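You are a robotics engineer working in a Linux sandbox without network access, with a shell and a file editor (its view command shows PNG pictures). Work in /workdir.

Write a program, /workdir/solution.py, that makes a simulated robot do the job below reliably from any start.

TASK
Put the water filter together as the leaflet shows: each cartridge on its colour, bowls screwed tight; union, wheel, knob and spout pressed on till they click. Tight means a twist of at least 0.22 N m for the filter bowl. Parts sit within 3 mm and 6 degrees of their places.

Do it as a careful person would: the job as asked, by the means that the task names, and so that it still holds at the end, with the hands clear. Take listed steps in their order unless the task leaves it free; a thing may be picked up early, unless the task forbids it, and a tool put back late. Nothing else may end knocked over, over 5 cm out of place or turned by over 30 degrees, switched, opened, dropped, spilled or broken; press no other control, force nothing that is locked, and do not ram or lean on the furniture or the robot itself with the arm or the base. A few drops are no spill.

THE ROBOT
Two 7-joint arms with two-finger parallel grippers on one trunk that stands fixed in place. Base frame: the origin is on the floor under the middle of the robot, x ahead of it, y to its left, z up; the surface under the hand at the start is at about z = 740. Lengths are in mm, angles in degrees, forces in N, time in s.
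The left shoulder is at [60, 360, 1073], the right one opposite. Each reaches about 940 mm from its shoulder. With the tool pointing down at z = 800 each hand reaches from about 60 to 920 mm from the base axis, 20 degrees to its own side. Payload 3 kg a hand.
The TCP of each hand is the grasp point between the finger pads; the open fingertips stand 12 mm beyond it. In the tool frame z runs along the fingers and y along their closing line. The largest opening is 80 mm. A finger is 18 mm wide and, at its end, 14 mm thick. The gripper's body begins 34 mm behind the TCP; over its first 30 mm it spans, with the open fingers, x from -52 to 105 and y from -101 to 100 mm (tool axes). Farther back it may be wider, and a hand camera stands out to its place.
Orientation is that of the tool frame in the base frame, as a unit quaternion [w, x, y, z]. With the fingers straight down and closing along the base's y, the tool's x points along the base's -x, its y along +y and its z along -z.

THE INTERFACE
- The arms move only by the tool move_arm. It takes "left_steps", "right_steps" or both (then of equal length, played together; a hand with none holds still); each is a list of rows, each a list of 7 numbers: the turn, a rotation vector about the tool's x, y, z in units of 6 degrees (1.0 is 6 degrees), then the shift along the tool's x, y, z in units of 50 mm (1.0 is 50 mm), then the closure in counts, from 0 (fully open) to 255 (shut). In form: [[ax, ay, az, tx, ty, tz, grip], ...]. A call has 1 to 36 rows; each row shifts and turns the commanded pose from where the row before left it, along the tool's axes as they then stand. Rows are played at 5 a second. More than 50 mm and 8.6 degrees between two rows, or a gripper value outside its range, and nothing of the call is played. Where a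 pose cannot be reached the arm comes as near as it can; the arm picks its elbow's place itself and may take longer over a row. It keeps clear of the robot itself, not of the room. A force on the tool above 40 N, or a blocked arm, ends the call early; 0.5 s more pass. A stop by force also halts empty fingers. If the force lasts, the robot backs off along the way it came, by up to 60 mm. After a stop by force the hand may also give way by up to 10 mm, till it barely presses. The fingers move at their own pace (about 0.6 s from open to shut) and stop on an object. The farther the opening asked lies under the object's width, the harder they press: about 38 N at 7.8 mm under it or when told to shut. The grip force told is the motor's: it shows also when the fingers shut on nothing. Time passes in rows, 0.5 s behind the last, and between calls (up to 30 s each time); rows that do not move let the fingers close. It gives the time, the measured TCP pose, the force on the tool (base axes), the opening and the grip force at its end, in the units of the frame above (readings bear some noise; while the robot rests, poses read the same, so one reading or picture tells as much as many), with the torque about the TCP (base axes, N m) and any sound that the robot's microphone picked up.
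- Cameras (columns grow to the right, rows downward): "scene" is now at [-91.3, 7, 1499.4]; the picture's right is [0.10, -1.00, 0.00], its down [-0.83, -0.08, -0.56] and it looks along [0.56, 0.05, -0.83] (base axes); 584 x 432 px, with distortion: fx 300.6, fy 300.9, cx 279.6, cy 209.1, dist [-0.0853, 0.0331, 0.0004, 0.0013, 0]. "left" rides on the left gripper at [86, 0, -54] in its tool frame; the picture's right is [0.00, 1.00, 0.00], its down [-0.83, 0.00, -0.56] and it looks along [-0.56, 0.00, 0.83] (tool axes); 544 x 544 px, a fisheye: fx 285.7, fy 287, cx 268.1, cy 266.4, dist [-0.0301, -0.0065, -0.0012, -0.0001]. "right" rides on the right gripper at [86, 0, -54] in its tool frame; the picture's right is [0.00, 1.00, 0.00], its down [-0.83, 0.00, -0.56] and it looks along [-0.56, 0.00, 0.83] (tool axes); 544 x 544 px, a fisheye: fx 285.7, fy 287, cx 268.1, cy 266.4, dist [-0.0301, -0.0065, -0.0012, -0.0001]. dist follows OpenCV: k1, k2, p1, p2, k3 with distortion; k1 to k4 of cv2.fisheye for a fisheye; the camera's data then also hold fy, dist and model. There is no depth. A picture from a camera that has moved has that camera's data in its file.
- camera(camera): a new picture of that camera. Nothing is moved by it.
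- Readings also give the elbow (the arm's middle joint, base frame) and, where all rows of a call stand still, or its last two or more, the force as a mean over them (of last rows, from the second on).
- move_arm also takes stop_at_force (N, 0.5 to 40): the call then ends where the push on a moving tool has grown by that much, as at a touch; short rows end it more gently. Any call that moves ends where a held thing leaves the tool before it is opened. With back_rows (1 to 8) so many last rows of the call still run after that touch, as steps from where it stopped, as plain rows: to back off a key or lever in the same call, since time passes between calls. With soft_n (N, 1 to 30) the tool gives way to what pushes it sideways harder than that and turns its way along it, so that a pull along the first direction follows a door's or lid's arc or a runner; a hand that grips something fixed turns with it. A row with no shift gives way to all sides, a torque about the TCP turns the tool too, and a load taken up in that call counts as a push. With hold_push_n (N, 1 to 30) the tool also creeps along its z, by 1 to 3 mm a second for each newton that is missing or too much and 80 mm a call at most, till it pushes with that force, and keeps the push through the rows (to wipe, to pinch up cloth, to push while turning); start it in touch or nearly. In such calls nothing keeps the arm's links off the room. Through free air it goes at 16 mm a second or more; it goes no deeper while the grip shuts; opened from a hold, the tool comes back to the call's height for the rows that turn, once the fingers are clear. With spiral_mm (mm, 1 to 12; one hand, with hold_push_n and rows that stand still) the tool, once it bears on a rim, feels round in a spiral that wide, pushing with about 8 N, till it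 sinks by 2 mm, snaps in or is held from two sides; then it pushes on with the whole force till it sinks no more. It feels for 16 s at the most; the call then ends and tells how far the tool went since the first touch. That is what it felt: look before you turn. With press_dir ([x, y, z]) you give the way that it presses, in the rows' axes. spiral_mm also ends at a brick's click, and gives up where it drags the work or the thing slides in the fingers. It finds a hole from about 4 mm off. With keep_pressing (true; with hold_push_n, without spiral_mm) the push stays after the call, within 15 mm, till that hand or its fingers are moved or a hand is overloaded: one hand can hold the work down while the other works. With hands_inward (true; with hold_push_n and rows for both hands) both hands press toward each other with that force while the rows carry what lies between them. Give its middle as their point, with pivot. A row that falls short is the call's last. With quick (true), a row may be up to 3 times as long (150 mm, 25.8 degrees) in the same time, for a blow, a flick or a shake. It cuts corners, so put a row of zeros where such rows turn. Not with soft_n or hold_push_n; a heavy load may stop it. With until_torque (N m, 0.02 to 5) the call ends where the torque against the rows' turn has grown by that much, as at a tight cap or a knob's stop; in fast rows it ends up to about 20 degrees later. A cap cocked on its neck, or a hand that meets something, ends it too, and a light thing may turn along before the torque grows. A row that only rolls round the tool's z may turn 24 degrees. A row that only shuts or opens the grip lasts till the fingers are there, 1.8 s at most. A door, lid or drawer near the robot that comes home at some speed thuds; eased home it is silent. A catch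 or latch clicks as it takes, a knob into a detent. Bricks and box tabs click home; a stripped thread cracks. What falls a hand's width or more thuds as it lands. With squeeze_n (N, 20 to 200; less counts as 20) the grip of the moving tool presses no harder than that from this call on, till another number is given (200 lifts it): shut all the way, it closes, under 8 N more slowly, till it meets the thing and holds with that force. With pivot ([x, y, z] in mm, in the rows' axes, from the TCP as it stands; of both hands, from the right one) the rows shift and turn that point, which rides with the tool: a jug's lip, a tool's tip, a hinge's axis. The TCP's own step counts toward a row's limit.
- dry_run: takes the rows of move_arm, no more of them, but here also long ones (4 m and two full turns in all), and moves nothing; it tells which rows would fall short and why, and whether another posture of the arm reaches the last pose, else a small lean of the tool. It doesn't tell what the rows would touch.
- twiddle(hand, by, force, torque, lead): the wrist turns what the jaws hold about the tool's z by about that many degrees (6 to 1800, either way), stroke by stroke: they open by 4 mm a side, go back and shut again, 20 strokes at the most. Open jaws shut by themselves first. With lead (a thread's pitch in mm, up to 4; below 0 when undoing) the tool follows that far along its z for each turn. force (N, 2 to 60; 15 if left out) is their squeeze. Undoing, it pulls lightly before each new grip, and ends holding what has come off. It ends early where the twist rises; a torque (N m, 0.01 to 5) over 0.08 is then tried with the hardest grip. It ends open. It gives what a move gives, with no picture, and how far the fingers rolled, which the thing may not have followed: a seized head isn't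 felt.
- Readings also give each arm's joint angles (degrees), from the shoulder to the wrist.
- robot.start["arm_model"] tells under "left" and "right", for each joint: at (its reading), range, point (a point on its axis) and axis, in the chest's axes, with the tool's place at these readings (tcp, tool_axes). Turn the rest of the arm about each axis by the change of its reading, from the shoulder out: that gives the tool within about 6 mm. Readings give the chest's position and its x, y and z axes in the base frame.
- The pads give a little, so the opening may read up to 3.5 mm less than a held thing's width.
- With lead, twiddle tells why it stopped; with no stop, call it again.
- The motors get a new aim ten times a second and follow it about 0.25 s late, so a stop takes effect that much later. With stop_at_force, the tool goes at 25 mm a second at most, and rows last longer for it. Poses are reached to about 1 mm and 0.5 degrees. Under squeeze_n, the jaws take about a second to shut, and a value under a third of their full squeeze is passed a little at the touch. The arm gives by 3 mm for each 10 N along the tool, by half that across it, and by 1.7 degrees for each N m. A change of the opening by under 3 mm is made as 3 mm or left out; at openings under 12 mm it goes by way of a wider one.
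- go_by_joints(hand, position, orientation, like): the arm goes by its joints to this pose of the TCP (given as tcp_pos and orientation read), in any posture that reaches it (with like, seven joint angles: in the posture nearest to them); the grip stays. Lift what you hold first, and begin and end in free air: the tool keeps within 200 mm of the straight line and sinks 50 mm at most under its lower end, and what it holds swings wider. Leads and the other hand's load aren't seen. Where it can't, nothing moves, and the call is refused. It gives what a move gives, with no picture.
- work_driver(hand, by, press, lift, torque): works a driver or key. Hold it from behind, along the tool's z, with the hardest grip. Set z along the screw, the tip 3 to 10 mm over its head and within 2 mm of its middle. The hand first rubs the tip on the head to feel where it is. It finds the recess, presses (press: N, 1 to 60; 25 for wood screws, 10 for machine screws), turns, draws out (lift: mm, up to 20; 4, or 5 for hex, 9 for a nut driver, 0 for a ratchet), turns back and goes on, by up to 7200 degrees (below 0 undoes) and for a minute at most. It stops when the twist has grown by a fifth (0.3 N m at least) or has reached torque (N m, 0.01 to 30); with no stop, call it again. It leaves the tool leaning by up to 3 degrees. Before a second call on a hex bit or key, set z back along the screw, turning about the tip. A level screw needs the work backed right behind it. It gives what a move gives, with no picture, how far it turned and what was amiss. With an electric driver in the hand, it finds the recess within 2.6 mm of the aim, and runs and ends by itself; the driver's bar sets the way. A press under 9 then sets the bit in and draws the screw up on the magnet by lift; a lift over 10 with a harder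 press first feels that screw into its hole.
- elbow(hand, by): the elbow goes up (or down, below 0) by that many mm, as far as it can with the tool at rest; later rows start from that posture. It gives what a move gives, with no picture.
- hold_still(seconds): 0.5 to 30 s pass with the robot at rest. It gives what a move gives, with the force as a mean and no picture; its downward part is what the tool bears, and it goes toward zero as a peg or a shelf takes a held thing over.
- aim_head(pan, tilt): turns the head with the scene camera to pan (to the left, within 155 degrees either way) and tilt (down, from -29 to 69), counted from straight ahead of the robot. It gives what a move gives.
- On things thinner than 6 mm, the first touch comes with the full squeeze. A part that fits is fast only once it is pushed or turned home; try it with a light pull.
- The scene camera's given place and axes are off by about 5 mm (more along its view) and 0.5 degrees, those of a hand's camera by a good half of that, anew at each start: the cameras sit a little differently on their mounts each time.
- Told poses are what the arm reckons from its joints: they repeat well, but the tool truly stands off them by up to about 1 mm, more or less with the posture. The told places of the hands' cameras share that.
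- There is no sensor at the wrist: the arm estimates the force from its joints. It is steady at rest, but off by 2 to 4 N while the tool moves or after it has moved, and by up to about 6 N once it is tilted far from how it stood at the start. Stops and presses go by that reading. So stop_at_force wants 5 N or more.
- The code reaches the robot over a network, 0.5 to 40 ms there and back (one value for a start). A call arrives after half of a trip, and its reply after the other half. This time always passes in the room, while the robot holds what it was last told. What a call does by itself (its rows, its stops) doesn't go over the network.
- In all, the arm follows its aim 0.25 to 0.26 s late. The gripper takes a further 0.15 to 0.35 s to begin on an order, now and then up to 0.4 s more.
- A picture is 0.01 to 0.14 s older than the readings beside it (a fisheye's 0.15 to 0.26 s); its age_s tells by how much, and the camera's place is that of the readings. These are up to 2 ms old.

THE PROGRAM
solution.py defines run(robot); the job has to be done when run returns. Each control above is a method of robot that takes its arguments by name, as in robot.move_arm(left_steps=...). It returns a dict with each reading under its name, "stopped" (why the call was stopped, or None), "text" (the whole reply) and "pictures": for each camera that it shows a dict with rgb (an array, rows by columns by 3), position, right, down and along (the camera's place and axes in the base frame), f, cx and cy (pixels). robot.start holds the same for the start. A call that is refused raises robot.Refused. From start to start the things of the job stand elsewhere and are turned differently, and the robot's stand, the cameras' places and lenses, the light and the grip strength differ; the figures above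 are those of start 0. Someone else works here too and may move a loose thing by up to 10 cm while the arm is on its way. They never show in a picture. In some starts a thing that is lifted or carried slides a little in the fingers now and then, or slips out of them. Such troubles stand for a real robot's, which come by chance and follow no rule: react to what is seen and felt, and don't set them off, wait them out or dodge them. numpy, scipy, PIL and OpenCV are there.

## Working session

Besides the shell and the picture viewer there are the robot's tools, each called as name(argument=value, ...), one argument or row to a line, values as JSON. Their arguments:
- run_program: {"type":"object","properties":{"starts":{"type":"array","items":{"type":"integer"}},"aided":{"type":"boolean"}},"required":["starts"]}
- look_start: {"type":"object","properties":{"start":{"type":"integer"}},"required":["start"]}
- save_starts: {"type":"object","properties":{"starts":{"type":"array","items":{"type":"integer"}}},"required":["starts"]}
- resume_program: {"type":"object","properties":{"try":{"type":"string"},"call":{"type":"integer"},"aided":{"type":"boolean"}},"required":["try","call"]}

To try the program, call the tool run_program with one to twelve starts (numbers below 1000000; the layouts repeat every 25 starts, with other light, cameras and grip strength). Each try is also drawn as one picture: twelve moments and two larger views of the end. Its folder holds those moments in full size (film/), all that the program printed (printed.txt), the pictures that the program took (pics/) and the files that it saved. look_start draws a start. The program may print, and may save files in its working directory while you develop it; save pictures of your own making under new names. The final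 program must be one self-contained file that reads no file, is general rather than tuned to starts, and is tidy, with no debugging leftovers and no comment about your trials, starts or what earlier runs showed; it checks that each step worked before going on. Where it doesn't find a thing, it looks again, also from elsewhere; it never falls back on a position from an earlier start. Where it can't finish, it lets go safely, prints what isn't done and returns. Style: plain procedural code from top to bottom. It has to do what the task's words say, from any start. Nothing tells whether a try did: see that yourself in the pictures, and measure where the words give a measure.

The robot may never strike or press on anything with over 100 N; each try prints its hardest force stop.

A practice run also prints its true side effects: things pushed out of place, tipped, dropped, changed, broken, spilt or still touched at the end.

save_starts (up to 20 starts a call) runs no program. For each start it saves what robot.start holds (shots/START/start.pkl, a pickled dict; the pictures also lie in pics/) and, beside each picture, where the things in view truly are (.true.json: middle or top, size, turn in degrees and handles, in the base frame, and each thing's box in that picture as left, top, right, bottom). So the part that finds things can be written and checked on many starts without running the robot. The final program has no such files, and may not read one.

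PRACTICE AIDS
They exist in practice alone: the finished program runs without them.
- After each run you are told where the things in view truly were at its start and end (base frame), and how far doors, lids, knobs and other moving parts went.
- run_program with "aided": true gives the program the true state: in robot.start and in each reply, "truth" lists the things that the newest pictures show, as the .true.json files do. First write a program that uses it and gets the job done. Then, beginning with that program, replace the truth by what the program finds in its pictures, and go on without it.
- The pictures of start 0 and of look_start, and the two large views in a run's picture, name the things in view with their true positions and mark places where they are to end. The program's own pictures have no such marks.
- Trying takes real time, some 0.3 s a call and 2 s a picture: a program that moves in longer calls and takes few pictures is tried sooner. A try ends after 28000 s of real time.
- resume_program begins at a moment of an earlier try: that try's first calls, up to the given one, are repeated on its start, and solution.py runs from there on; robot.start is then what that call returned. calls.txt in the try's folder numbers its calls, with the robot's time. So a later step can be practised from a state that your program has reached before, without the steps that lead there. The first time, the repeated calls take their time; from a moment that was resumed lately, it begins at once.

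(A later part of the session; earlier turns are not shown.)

```bash
cd /workdir; cat src/40_camera.py src/50_arm.py src/55_room.py
```

```text
# ---------------------------------------------------------------------------
# Pictures, and fitting a shape to the edges in them.
# ---------------------------------------------------------------------------

def lens_radius(view, angle):
    k, s = view["dist"], angle * angle
    return angle * (1 + s * (k[0] + s * (k[1] + s * (k[2] + s * k[3]))))


def project(view, points):
    x, y, z = np.moveaxis(apply(inverse(view["pose"]), points), -1, 0)
    radius = np.hypot(x, y) + 1e-9
    scale = lens_radius(view, np.minimum(np.arctan2(radius, z), 1.5)) / radius
    return np.stack([x * scale * view["f"] + view["cx"], y * scale * view["fy"] + view["cy"]], -1)


def rays_through(view, pixels):
    flat = (pixels - [view["cx"], view["cy"]]) / [view["f"], view["fy"]]
    angles = np.linspace(0, 1.5, 200)
    angle = np.interp(np.linalg.norm(flat, axis=1), lens_radius(view, angles), angles)
    return np.column_stack([unit(flat) * np.sin(angle)[:, None], np.cos(angle)]) @ view["pose"][:3, :3].T


def lookup(image, pixels):
    """The image's values at (column, row) places, interpolated; zero outside it. Bytes count to 1, shorts in hundredths."""
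    flat = np.asarray(pixels, np.float32).reshape(-1, 2)
    padded = np.zeros((len(flat) // 1024 + 1, 1024, 2), np.float32)
    padded.reshape(-1, 2)[:len(flat)] = flat
    values = cv2.remap(image, padded, None, cv2.INTER_LINEAR) / np.float32({"uint8": 255, "int16": 100}.get(image.dtype.name, 1))
    return values.reshape(-1, *image.shape[2:])[:len(flat)].reshape(*np.shape(pixels)[:-1], *image.shape[2:])


def faint_edge(colours):
    """The squared slope of an edge that only half stands out from the grain."""
    return 2 * (2.0 + 0.025 * colours.mean(-1)) ** 2


def make_view(picture, tool, width):
    """A hand camera's picture with its pose, the part that shows the room, and its edges.

    The edges are directions as doubled angles, with a length that saturates at 1."""
    axes = Rotation.from_matrix(np.column_stack([picture["right"], picture["down"], picture["along"]])).as_matrix()
    view = {**picture, "told": pose_of(picture["position"], axes)}
    view["pose"] = view["told"]
    view["gripper"] = (hand_shape(width, 7), tool)
    height, breadth = picture["rgb"].shape[:2]
    pixels = grid(np.arange(1.5, height, 4), np.arange(1.5, breadth, 4))[..., ::-1]
    hidden = np.isfinite(cast_all([view["gripper"]], view["told"][:3, 3], rays_through(view, pixels.reshape(-1, 2)))[0])
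    within = np.linalg.norm(pixels - [view["cx"], view["cy"]], axis=2) < view["f"]
    within[[0, -1]] = within[:, [0, -1]] = False
    for name, mask in (("within", within), ("clear", within & ~ndimage.binary_dilation(hidden.reshape(within.shape), iterations=3))):
        view[name] = cv2.resize(np.uint8(255 * mask), (breadth, height), interpolation=cv2.INTER_NEAREST)
    image = cv2.GaussianBlur(picture["rgb"].astype(np.float32), (0, 0), 1.0)
    gx, gy = (cv2.Scharr(image, -1, dx, 1 - dx) / 32 for dx in (1, 0))
    xx, xy, yy = (gx * gx).sum(2), (gx * gy).sum(2), (gy * gy).sum(2)
    view["image"] = np.int16(100 * image)
    view["edges"] = np.int16(100 * np.dstack([xx - yy, 2 * xy]) / (xx + yy + faint_edge(image))[..., None])
    return view


def seen_edges(shape, pose, view, others):
    """Those edge points of a shape that nothing hides in a view: place, pixel and the pixel's normal."""
    eye = view["pose"][:3, 3]
    points, tangents = outline(shape, apply(inverse(pose), eye))
    points, tangents = apply(pose, points), tangents @ pose[:3, :3].T
    pixels = project(view, points)
    along = project(view, points + 0.1 * tangents) - pixels
    normals = unit(along)[:, ::-1] * [1, -1]
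    reach = np.linalg.norm(points - eye, axis=1)
    shown = (lookup(view["within"], pixels) > 0.99) & (np.linalg.norm(along, axis=1) * reach > 0.03 * view["f"])
    sideways = unit(np.cross(tangents, points - eye)) * 0.15
    free = [cast_all([(shape, pose), view["gripper"], *others], eye, unit(points + side * sideways - eye))[0] > reach - 1.5 for side in (-1, 1)]
    shown &= free[0] | free[1]
    return points[shown], pixels[shown], normals[shown]


def pixel_motion(view, points, about, freedom):
    """How far the points' pixels move for one unit of each freedom (rows of shift and turn)."""
    moves = freedom[:, None, :3] + np.cross(np.radians(freedom[:, None, 3:]), points - about)
    return (project(view, points + 0.01 * moves) - project(view, points)) * 100


def nearest_edges(view, pixels, normals, reach):
    """How far along each normal the picture's edge lies, and how clear it is (0 to 1)."""
    steps = np.arange(-reach - 2, reach + 2.01, 0.5)
    across, along = pixels[:, None] + steps[:, None] * normals[:, None], normals[:, None, ::-1] * [1, -1]
    profile = sum(lookup(view["image"], across + k * along) for k in (-1.3, 0, 1.3)) / 3
    steps, strength = steps[2:-2], np.linalg.norm(profile[:, 4:] - profile[:, :-4], axis=2) / 2
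    left, middle, right = strength[:, :-2], strength[:, 1:-1], strength[:, 2:]
    clearness = middle ** 2 / (middle ** 2 + faint_edge(lookup(view["image"], pixels))[:, None])
    rating = np.where((middle >= left) & (middle > right), clearness * np.exp(-0.5 * (steps[1:-1] / reach * 1.5) ** 2), 0)
    pick = np.arange(len(pixels)), rating.argmax(1)
    between = 0.25 * (left - right)[pick] / np.minimum((left - 2 * middle + right)[pick], -1e-6)
    found = rating[pick] > 0
    return np.where(found, steps[1:-1][pick[1]] + between, 0), np.where(found, clearness[pick], 0)


def search_pose(shape, pose, views, freedom, others):
    """Tries many poses within about two units of each freedom and keeps the one that lies best on edges."""
    about, groups = apply(pose, shape["middle"]), []
    for view in views:
        points, pixels, normals = seen_edges(shape, pose, view, others)
        keep = RANDOM.permutation(len(points))[:max(60, 300 // len(views))]
        doubled = np.column_stack([normals[:, 0] ** 2 - normals[:, 1] ** 2, 2 * normals[:, 0] * normals[:, 1]])
        groups.append((view["edges"], pixels[keep], doubled[keep], pixel_motion(view, points[keep], about, freedom)))
    total = sum(len(group[1]) for group in groups) + 1e-9
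    best = np.zeros((1, len(freedom)))
    for spread, count in ((1.0, 1000), (0.4, 500), (0.2, 400), (0.08, 300)):
        tries = np.vstack([best, best[RANDOM.integers(len(best), size=count)] + RANDOM.normal(0, spread, (count, len(freedom)))])
        score = sum((lookup(edges, pixels + np.tensordot(tries, motion, 1)) * doubled).sum((1, 2))
                    for edges, pixels, doubled, motion in groups) / total - 0.004 * (tries ** 2).sum(1)
        best = tries[np.argsort(-score)[:int(16 * spread) + 3]]
    return nudged(pose, best[0] @ freedom, about)


def refine_pose(shape, pose, views, freedom, others=()):
    """Draws the shape's edges onto the nearest ones in the pictures; gives the pose and the share that matched."""
    gone, matched = np.zeros(len(freedom)), 0.0
    for reach in (2.5, 2.0, 1.5, 1.5):
        about, rows = apply(pose, shape["middle"]), []
        for view in views:
            points, pixels, normals = seen_edges(shape, pose, view, others)
            if len(points):
                motion = (pixel_motion(view, points, about, freedom) * normals).sum(2).T
                rows.append(np.column_stack([motion, *nearest_edges(view, pixels, normals, reach)]))
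        if sum(map(len, rows)) < 12:
            return pose, 0.0
        rows = np.vstack(rows)
        motion, gap, clearness, step = rows[:, :-2], rows[:, -2], rows[:, -1], np.zeros(len(freedom))
        for _ in range(5):
            weight = clearness / (1 + ((gap - motion @ step) / (0.4 * reach)) ** 2) ** 2
            step = np.linalg.solve((motion.T * weight) @ motion + 2 * np.eye(len(step)), (motion.T * weight) @ gap - 2 * gone)
        gone += step
        pose = nudged(pose, step @ freedom, about)
        matched = np.mean(clearness * (np.abs(gap - motion @ step) < 1.0))
    return pose, matched


def fit_pose(shape, pose, views, freedom, others=()):
    return refine_pose(shape, search_pose(shape, pose, views, freedom, others), views, freedom, others)


def freedoms(shift=(0, 0, 0), tilt=(0, 0, 0), axes=np.eye(3)):
    """Rows of shift and turn along the given axes, each as large as the doubt in that direction."""
    rows = [[*(size * axis), 0, 0, 0] for size, axis in zip(shift, axes.T) if size]
    return np.array(rows + [[0, 0, 0, *(size * axis)] for size, axis in zip(tilt, axes.T) if size])


def calibrate(views, base):
    """How a camera truly sits on its hand, and where the base stands, from several views of the base."""
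    shape, doubt = SHAPES["base"], np.array([2.5, 2.5, 4, 0.3, 0.3, 0.3, 20, 20, 0.7, 0.1, 0.1, 3])
    alone = [fit_pose(shape, base, [view], freedoms((3, 3, 3), (0.5, 0.5, 1)))[0] for view in views]

    def placed(x):
        mount = pose_of(x[:3], turn(x[3:6]))
        return mount, nudged(base, x[6:], base[:3, 3]), [{**view, "pose": view["told"] @ mount} for view in views]

    def misfit(x, sightings):
        _, pose, moved = placed(x)
        gaps = [((project(view, apply(pose, points)) - pixels) * normals).sum(1)
                for view, (points, pixels, normals) in zip(moved, sightings)]
        return np.concatenate([np.arcsinh(3 * np.concatenate(gaps)) / 3, x / doubt])

    x = np.zeros(12)
    for reach in (0, 2.5, 1.5, 1.5):
        _, pose, moved = placed(x)
        sightings = []
        for view, own in zip(moved if reach else views, [pose] * len(views) if reach else alone):
            points, pixels, normals = seen_edges(shape, own, view, ())
            gap, clearness = nearest_edges(view, pixels, normals, max(reach, 1.5))
            sightings.append((apply(inverse(own), points), pixels + gap[:, None] * normals, normals * clearness[:, None]))
        x = least_squares(misfit, x, args=(sightings,)).x
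    return placed(x)[:2]


# ---------------------------------------------------------------------------
# The arms: what they reach, and plain moves.
# ---------------------------------------------------------------------------

SIDE = {"left": 1, "right": -1}
OTHER = {"left": "right", "right": "left"}
EASY_ROLL = -45.0
TWISTED = 120.0
NEAREST, FARTHEST = 265.0, 770.0
BALL = unit(grid(*[(-1, 0, 1)] * 3).reshape(-1, 3))


def tool_pose(place, yaw=0.0, tilt=0.0):
    """Fingers down, the camera behind them as seen along the yaw; a positive tilt points them back under it."""
    return pose_of(place, turn(Z * yaw) @ turn(Y * tilt) @ DOWN)


def lean_and_yaw(rotation):
    lean = turn_onto(-Z, rotation[:, 2])
    return turn_vector(lean), heading(lean.T @ rotation[:, 1]) - 90


def arm_chain(model, angles):
    """Joint axes, joint points and the tool's axes and place, for many sets of joint angles at once."""
    rotation, origin = np.tile(np.eye(3), (len(angles), 1, 1)), np.tile(model["chest"], (len(angles), 1))
    axes, points = [], []
    for axis, point, change in zip(model["axis"], model["point"], (angles - model["at"]).T):
        axes.append(rotation @ axis)
        points.append(origin + rotation @ point)
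        rotation = turn(axes[-1] * change[:, None]) @ rotation
        origin = points[-1] - rotation @ point
    return np.stack(axes, 1), np.stack(points, 1), rotation @ model["tool_axes"].T, origin + rotation @ model["tcp"]


def postures(model, poses):
    """For each tool pose: joint angles with the elbow up, their strain (infinite out of reach) and points round the forearm."""
    poses, side = np.asarray(poses), model["side"]
    offset = poses[:, :3, 3] - 200 * poses[:, :3, 2] - model["shoulder"]
    span, across = np.linalg.norm(offset, axis=1), np.linalg.norm(offset[:, :2] + [0, 2 * model["shoulder"][1]], axis=1)
    bearing = heading(offset.T)
    yaw = heading((poses[:, :2, 1] - poses[:, :2, 2] * (poses[:, 2, 1] / (poses[:, 2, 2] - 1))[:, None]).T) - 90
    angles = np.tile([0.0, 20, 0, 110, 0, 50, 0], (len(poses), 1))
    angles[:, 0], angles[:, 6] = -side * bearing, EASY_ROLL + wrap(side * (yaw - bearing) - EASY_ROLL)
    low, high = model["range"].T
    for _ in range(30):
        axes, points, rotation, place = arm_chain(model, angles)
        error = np.hstack([(poses[:, :3, 3] - place) / 6, turn_vector(poses[:, :3, :3] @ rotation.transpose(0, 2, 1))])
        jacobian = np.dstack([np.cross(axes, place[:, None] - points) * np.radians(1 / 6), axes]).transpose(0, 2, 1)
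        ease = 0.5 * (np.maximum(low + 15 - angles, 0) - np.maximum(angles - high + 15, 0)) - angles * [0, 0, 0.2, 0, 0, 0, 0]
        wanted = error - np.einsum("nij,nj->ni", jacobian, ease)
        solved = np.linalg.solve(jacobian @ jacobian.transpose(0, 2, 1) + 1e-4 * np.eye(6), wanted[..., None])[..., 0]
        step = ease + np.einsum("nij,ni->nj", jacobian, solved)
        angles = np.clip(angles + step / np.maximum(1, np.abs(step).max(1, keepdims=True) / 15), low + 2, high - 2)
    room = np.minimum(angles - low, high - angles)
    strain = (np.maximum(1 - room / [30, 25, 30, 25, 50, 35, 55], 0) ** 2).sum(1) * 4 + (angles[:, 2] / 45) ** 2
    strain += (np.maximum(340 - across, 0) / 25) ** 2 + (np.maximum(310 - span, 0) / 20) ** 2
    links = [np.linspace(points[:, 3], points[:, 5] + across * axes[:, 5], 6, axis=1) for across in (-70, 70)]
    forearm = np.concatenate([*links, points[:, 5:]], 1)[:, :, None] + 57 * BALL
    reached = (np.abs(error).max(1) < 0.3) & (np.abs(angles[:, 4]) < TWISTED) & (span > NEAREST) & (across > 205)
    return angles, np.where(reached, strain, np.inf), forearm.reshape(len(poses), -1, 3)


def command(cell, name, **arguments):
    try:
        reply = getattr(cell["robot"], name)(**arguments)
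    except cell["robot"].Refused as refusal:
        reply = {"stopped": f"fell short: {refusal}"}
    cell["reading"].update(reply)
    cell["clicks"] += "snap" in str(reply.get("heard"))
    if spoil_mode(STEPS[min(len(cell["fitted"]), 16)]) == "deaf": cell["clicks"] = 0  #DEBUG
    DEBUG["calls"] = DEBUG.get("calls", 0) + 1  #DEBUG
    if reply.get("heard") or (reply["stopped"] and "changed by as much" not in reply["stopped"]): note("   !", name, reply.get("heard"), reply["stopped"])  #DEBUG
    return reply


def tool_of(cell, hand):
    w, x, y, z = cell["reading"][hand + "_orientation"]
    return pose_of(cell["reading"][hand + "_tcp_pos"], Rotation.from_quat([x, y, z, w]).as_matrix())


def line(start, end, pace=40.0):
    """The poses of a straight move, at most `pace` mm apart."""
    twist, shift = turn_vector(end[:3, :3] @ start[:3, :3].T), end[:3, 3] - start[:3, 3]
    count = int(max(np.linalg.norm(shift) / pace, np.linalg.norm(twist) / 8)) + 1
    return [pose_of(start[:3, 3] + shift * share, turn(twist * share) @ start[:3, :3]) for share in np.arange(1, count + 1) / count]


def sweep(model, start, roll, end):
    """The poses of a move round the shoulder; the wrist turns from its roll the way that keeps it off its stops."""
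    ends = []
    for pose in (start, end):
        offset = pose[:3, 3] - model["shoulder"]
        lean, yaw = lean_and_yaw(pose[:3, :3])
        ends.append(np.array([np.hypot(*offset[:2]), heading(offset), offset[2], yaw, *lean]))
    change = ends[1] - ends[0]
    unwound = model["side"] * (postures(model, [end])[0][0, 6] - roll) + change[1]
    change[3] = unwound + wrap(change[3] - unwound)
    length = np.linalg.norm([change[0], np.radians(change[1]) * max(ends[0][0], ends[1][0]), change[2]])
    count = int(max(length / 42, (abs(change[3]) + np.linalg.norm(change[4:])) / 8)) + 1
    return [pose_of(model["shoulder"] + turn(Z * bearing) @ [radius, 0, height], turn(lean) @ turn(Z * yaw) @ DOWN)
            for radius, bearing, height, yaw, *lean in ends[0] + np.outer(np.arange(1, count + 1) / count, change)]


def in_reach(cell, hand, path):
    """The path, with the tool leaning toward the shoulder or away from it wherever it would not reach otherwise."""
    model, load, leans, eased = cell["arms"][hand], cell["held"][hand], (0, 1.5, 3, 5, 8, 12, 17), []
    for pose in path:
        span = np.linalg.norm(apply(pose, [0, 0, -200]) - model["shoulder"])
        if not NEAREST < span < FARTHEST:
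            pivot = (pose @ load["grasp"] if load else pose)[:3, 3]
            axis = unit(np.cross(pose[:3, 3] - model["shoulder"], Z)) * (1 if span > FARTHEST else -1)
            options = [nudged(pose, np.r_[0, 0, 0, lean * axis], pivot) for lean in leans]
            pose = options[np.isfinite(postures(model, options)[1]).argmax()]
        eased += line(eased[-1] if eased else tool_of(cell, hand), pose, 48)
    return eased


def rows_along(cell, hand, path):
    closure = float(np.clip(255 * (1 - cell["opening"][hand] / 80), 0, 255))
    steps = [inverse(a) @ b for a, b in zip([tool_of(cell, hand), *path], path)]
    return [[*(turn_vector(step[:3, :3]) / 6).tolist(), *(step[:3, 3] / 50).tolist(), closure] for step in steps]


def follow(cell, hand, path, rest=0, **options):
    """Plays a path of tool poses, and rests at its end for some rows; tells what stopped it, if anything."""
    path = list(path) + [path[-1]] * rest
    calls = -(-len(path) // 36)
    for part in np.array_split(np.array(path), calls):
        stopped = command(cell, "move_arm", **{hand + "_steps": rows_along(cell, hand, list(part))}, **options)["stopped"]
        left = inverse(tool_of(cell, hand)) @ part[-1]
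        if not stopped and "hold_push_n" not in options and max(np.linalg.norm(left[:3, 3]) / 2, np.linalg.norm(turn_vector(left[:3, :3]))) > 6:
            stopped = "fell short"
            note("   ! short", hand, left[:3, 3], turn_vector(left[:3, :3]), part[-1][:3, 3], cell["reading"][hand + "_joint angles"], cell["reading"]["text"][-200:].replace("\n", " "))  #DEBUG
        if stopped:
            return stopped
    return ""


def passable(cell, hand, path):
    """Whether the robot finds that neither its own body nor a joint's end would hold the arm back on a path."""
    poses = [path[k] for k in np.linspace(0, len(path) - 1, min(len(path), 36)).astype(int)]
    verdict = command(cell, "dry_run", **{hand + "_steps": rows_along(cell, hand, poses)}).get("text", "")
    if "fall short" in verdict: note("   ! dry", path[-1][:3, 3], verdict[:140], cell["reading"][hand + "_joint angles"])  #DEBUG
    return "fall short" not in verdict or "stretched" in verdict


def arm_models(start):
    models = {}
    for hand, side in SIDE.items():
        model = {key: np.array(value, float) for key, value in start["arm_model"][hand].items()}
        chest = np.array(start["chest position"], float)
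        models[hand] = {**model, "side": side, "chest": chest, "shoulder": chest + model["point"][0]}
    return models


# ---------------------------------------------------------------------------
# The room as a map of heights, and moves that keep above it.
# ---------------------------------------------------------------------------

MARGINS = PITCH * np.arange(9)
HEADROOM = 20.0
ELBOWROOM = 38.0
PARKING = {"left": tool_pose([320, 680, 1130], 10), "right": tool_pose([380, -560, 1130], -10)}


def height_map(things):
    heights = np.zeros(FLOOR_PLAN.shape[:2], np.float32)
    for points in map(skin_of, things):
        np.maximum.at(heights, cells_of(points), points[:, 2])
    return cv2.morphologyEx(heights, cv2.MORPH_CLOSE, np.ones((5, 5), np.uint8))


def relief_of(cell, apart=()):
    """The heights of the room without some things, once for each margin kept round what stands on the ground."""
    levels = [np.maximum(height_map(thing for thing in cell["things"] if not among(thing, apart)), cell["clutter"])]
    for k in range(1, len(MARGINS)):
        levels.append(cv2.dilate(levels[-1], cv2.getStructuringElement((cv2.MORPH_RECT, cv2.MORPH_CROSS)[k % 2], (3, 3))) + PITCH / 2)
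    return np.maximum(np.array(levels), cell["ground"])


def swept_boxes(shut, opened):
    """The hand's boxes, with the fingers all through their way between two openings."""
    return [(np.minimum(a[0], b[0]), np.maximum(a[1], b[1]), a[2]) for a, b in zip(hand_boxes(shut), hand_boxes(opened))]


@functools.cache
def hand_skin(shut, opened):
    """Points on the fingers, and points on the rest of the hand."""
    boxes = swept_boxes(shut, opened)
    return [make_shape([], part)["skin"][:, :3] for part in (boxes[:6], boxes[6:])]


def clearances(relief, poses, points, sunk):
    """For each tool pose, sunk a little, the margin that these points of the hand keep; below 0 where they meet the room."""
    found = []
    for pose in poses:
        placed = apply(pose, points) - sunk * Z
        rows, columns = cells_of(placed)
        near = relief[-1][rows, columns] > placed[:, 2]
        found.append((relief[:, rows[near], columns[near]] <= placed[near, 2]).all(1).sum())
    return PITCH * (np.array(found) - 1)


def arm_costs(cell, hand, poses, relief):
    """For each tool pose, the strain on the arm, and more where its forearm comes close to the room."""
    _, strain, forearms = postures(cell["arms"][hand], poses)
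    return strain + np.clip((relief[-1][cells_of(forearms)] - forearms[..., 2]).max(1) + 10, 0, 40)


def at_least(pose, height):
    return shifted(pose, Z * max(0, height - pose[2, 3]))


def safe_height(cell, hand, poses):
    """The height of the TCP at which the hand and its load pass over everything at these poses."""
    load = cell["held"][hand]
    points = hand_skin(cell["opening"][hand], max(cell["opening"][hand], round(cell["reading"][hand + "_width"])))
    points = np.vstack(points + ([apply(load["grasp"], SHAPES[load["kind"]]["skin"][:, :3])] if load else []))
    heights = relief_of(cell)[-1]
    placed = [apply(pose, points) for pose in poses]
    return HEADROOM + max(pose[2, 3] + (heights[cells_of(own)] - own[:, 2]).max() for pose, own in zip(poses, placed))


def route(cell, hand, goal, extra=0):
    """A path up as far as needed, across, and straight down to the goal."""
    model, start, roll = cell["arms"][hand], tool_of(cell, hand), cell["reading"][hand + "_joint angles"][6]
    height = safe_height(cell, hand, [start, *sweep(model, start, roll, goal)]) + extra
    up, over = at_least(start, height), at_least(goal, height)
    return in_reach(cell, hand, line(start, up) + sweep(model, up, roll, over) + line(over, shifted(goal, Z * extra)))


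def in_line(cell, hand, pose):
    """Whether the tool is at a pose or above it."""
    return np.linalg.norm((tool_of(cell, hand) - pose)[:2, 3]) < 45


def unwind(cell, hand):
    """Brings an arm that has wound itself up back to its usual posture, where it parks or else high above where it sticks."""
    follow(cell, hand, route(cell, hand, PARKING[hand]))
    rest = PARKING[hand] if in_line(cell, hand, PARKING[hand]) else tool_pose([*(0.6 * tool_of(cell, hand)[:2, 3] + [230, 0]), 1130])
    note("   ! unwind", hand, cell["reading"][hand + "_joint angles"])  #DEBUG
    command(cell, "go_by_joints", hand=hand, position=rest[:3, 3].tolist(), like=postures(cell["arms"][hand], [rest])[0][0].tolist(),
            orientation=np.roll(Rotation.from_matrix(rest[:3, :3]).as_quat(), 1).tolist())


def take_route(cell, hand, goal, rest=0):
    """Takes a hand to the goal if it can; after a knock it keeps higher, and the room has to be surveyed again."""
    angles = np.abs(cell["reading"][hand + "_joint angles"])
    wound = angles[2] > 90 or angles[4] > TWISTED + 10
    if angles[2] > 30 and not wound:
        command(cell, "elbow", hand=hand, by=150)
    path = route(cell, hand, goal)
    if wound or not passable(cell, hand, path):
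        unwind(cell, hand)
        path = route(cell, hand, goal)
        if not passable(cell, hand, path):
            return False
    stopped = follow(cell, hand, path, rest)
    if "force" in stopped or "blocked" in stopped:
        cell["unsure"] = True
        follow(cell, hand, route(cell, hand, goal, 70), rest)
    return in_line(cell, hand, goal)


def park(cell, hand):
    if np.linalg.norm(tool_of(cell, hand)[:3, 3] - PARKING[hand][:3, 3]) > 30:
        take_route(cell, hand, PARKING[hand])


def travel(cell, hand, goal, rest=0):
    park(cell, OTHER[hand])
    return take_route(cell, hand, goal, rest)


def arm_skins(cell, hand, poses):
    """For each tool pose, points on the open hand and round the forearm."""
    skin = np.vstack(hand_skin(80, 80))[::5]
    return [np.vstack([apply(pose, skin), forearm]) for pose, forearm in zip(poses, postures(cell["arms"][hand], poses)[2])]


def near_arm(cell, hand, poses, other_arm):
    """For each tool pose, whether the arm would come close to the other one, which is given as a tree of points."""
    return np.array([other_arm.query(skin, distance_upper_bound=ELBOWROOM)[0].min() < ELBOWROOM for skin in arm_skins(cell, hand, poses)])
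```

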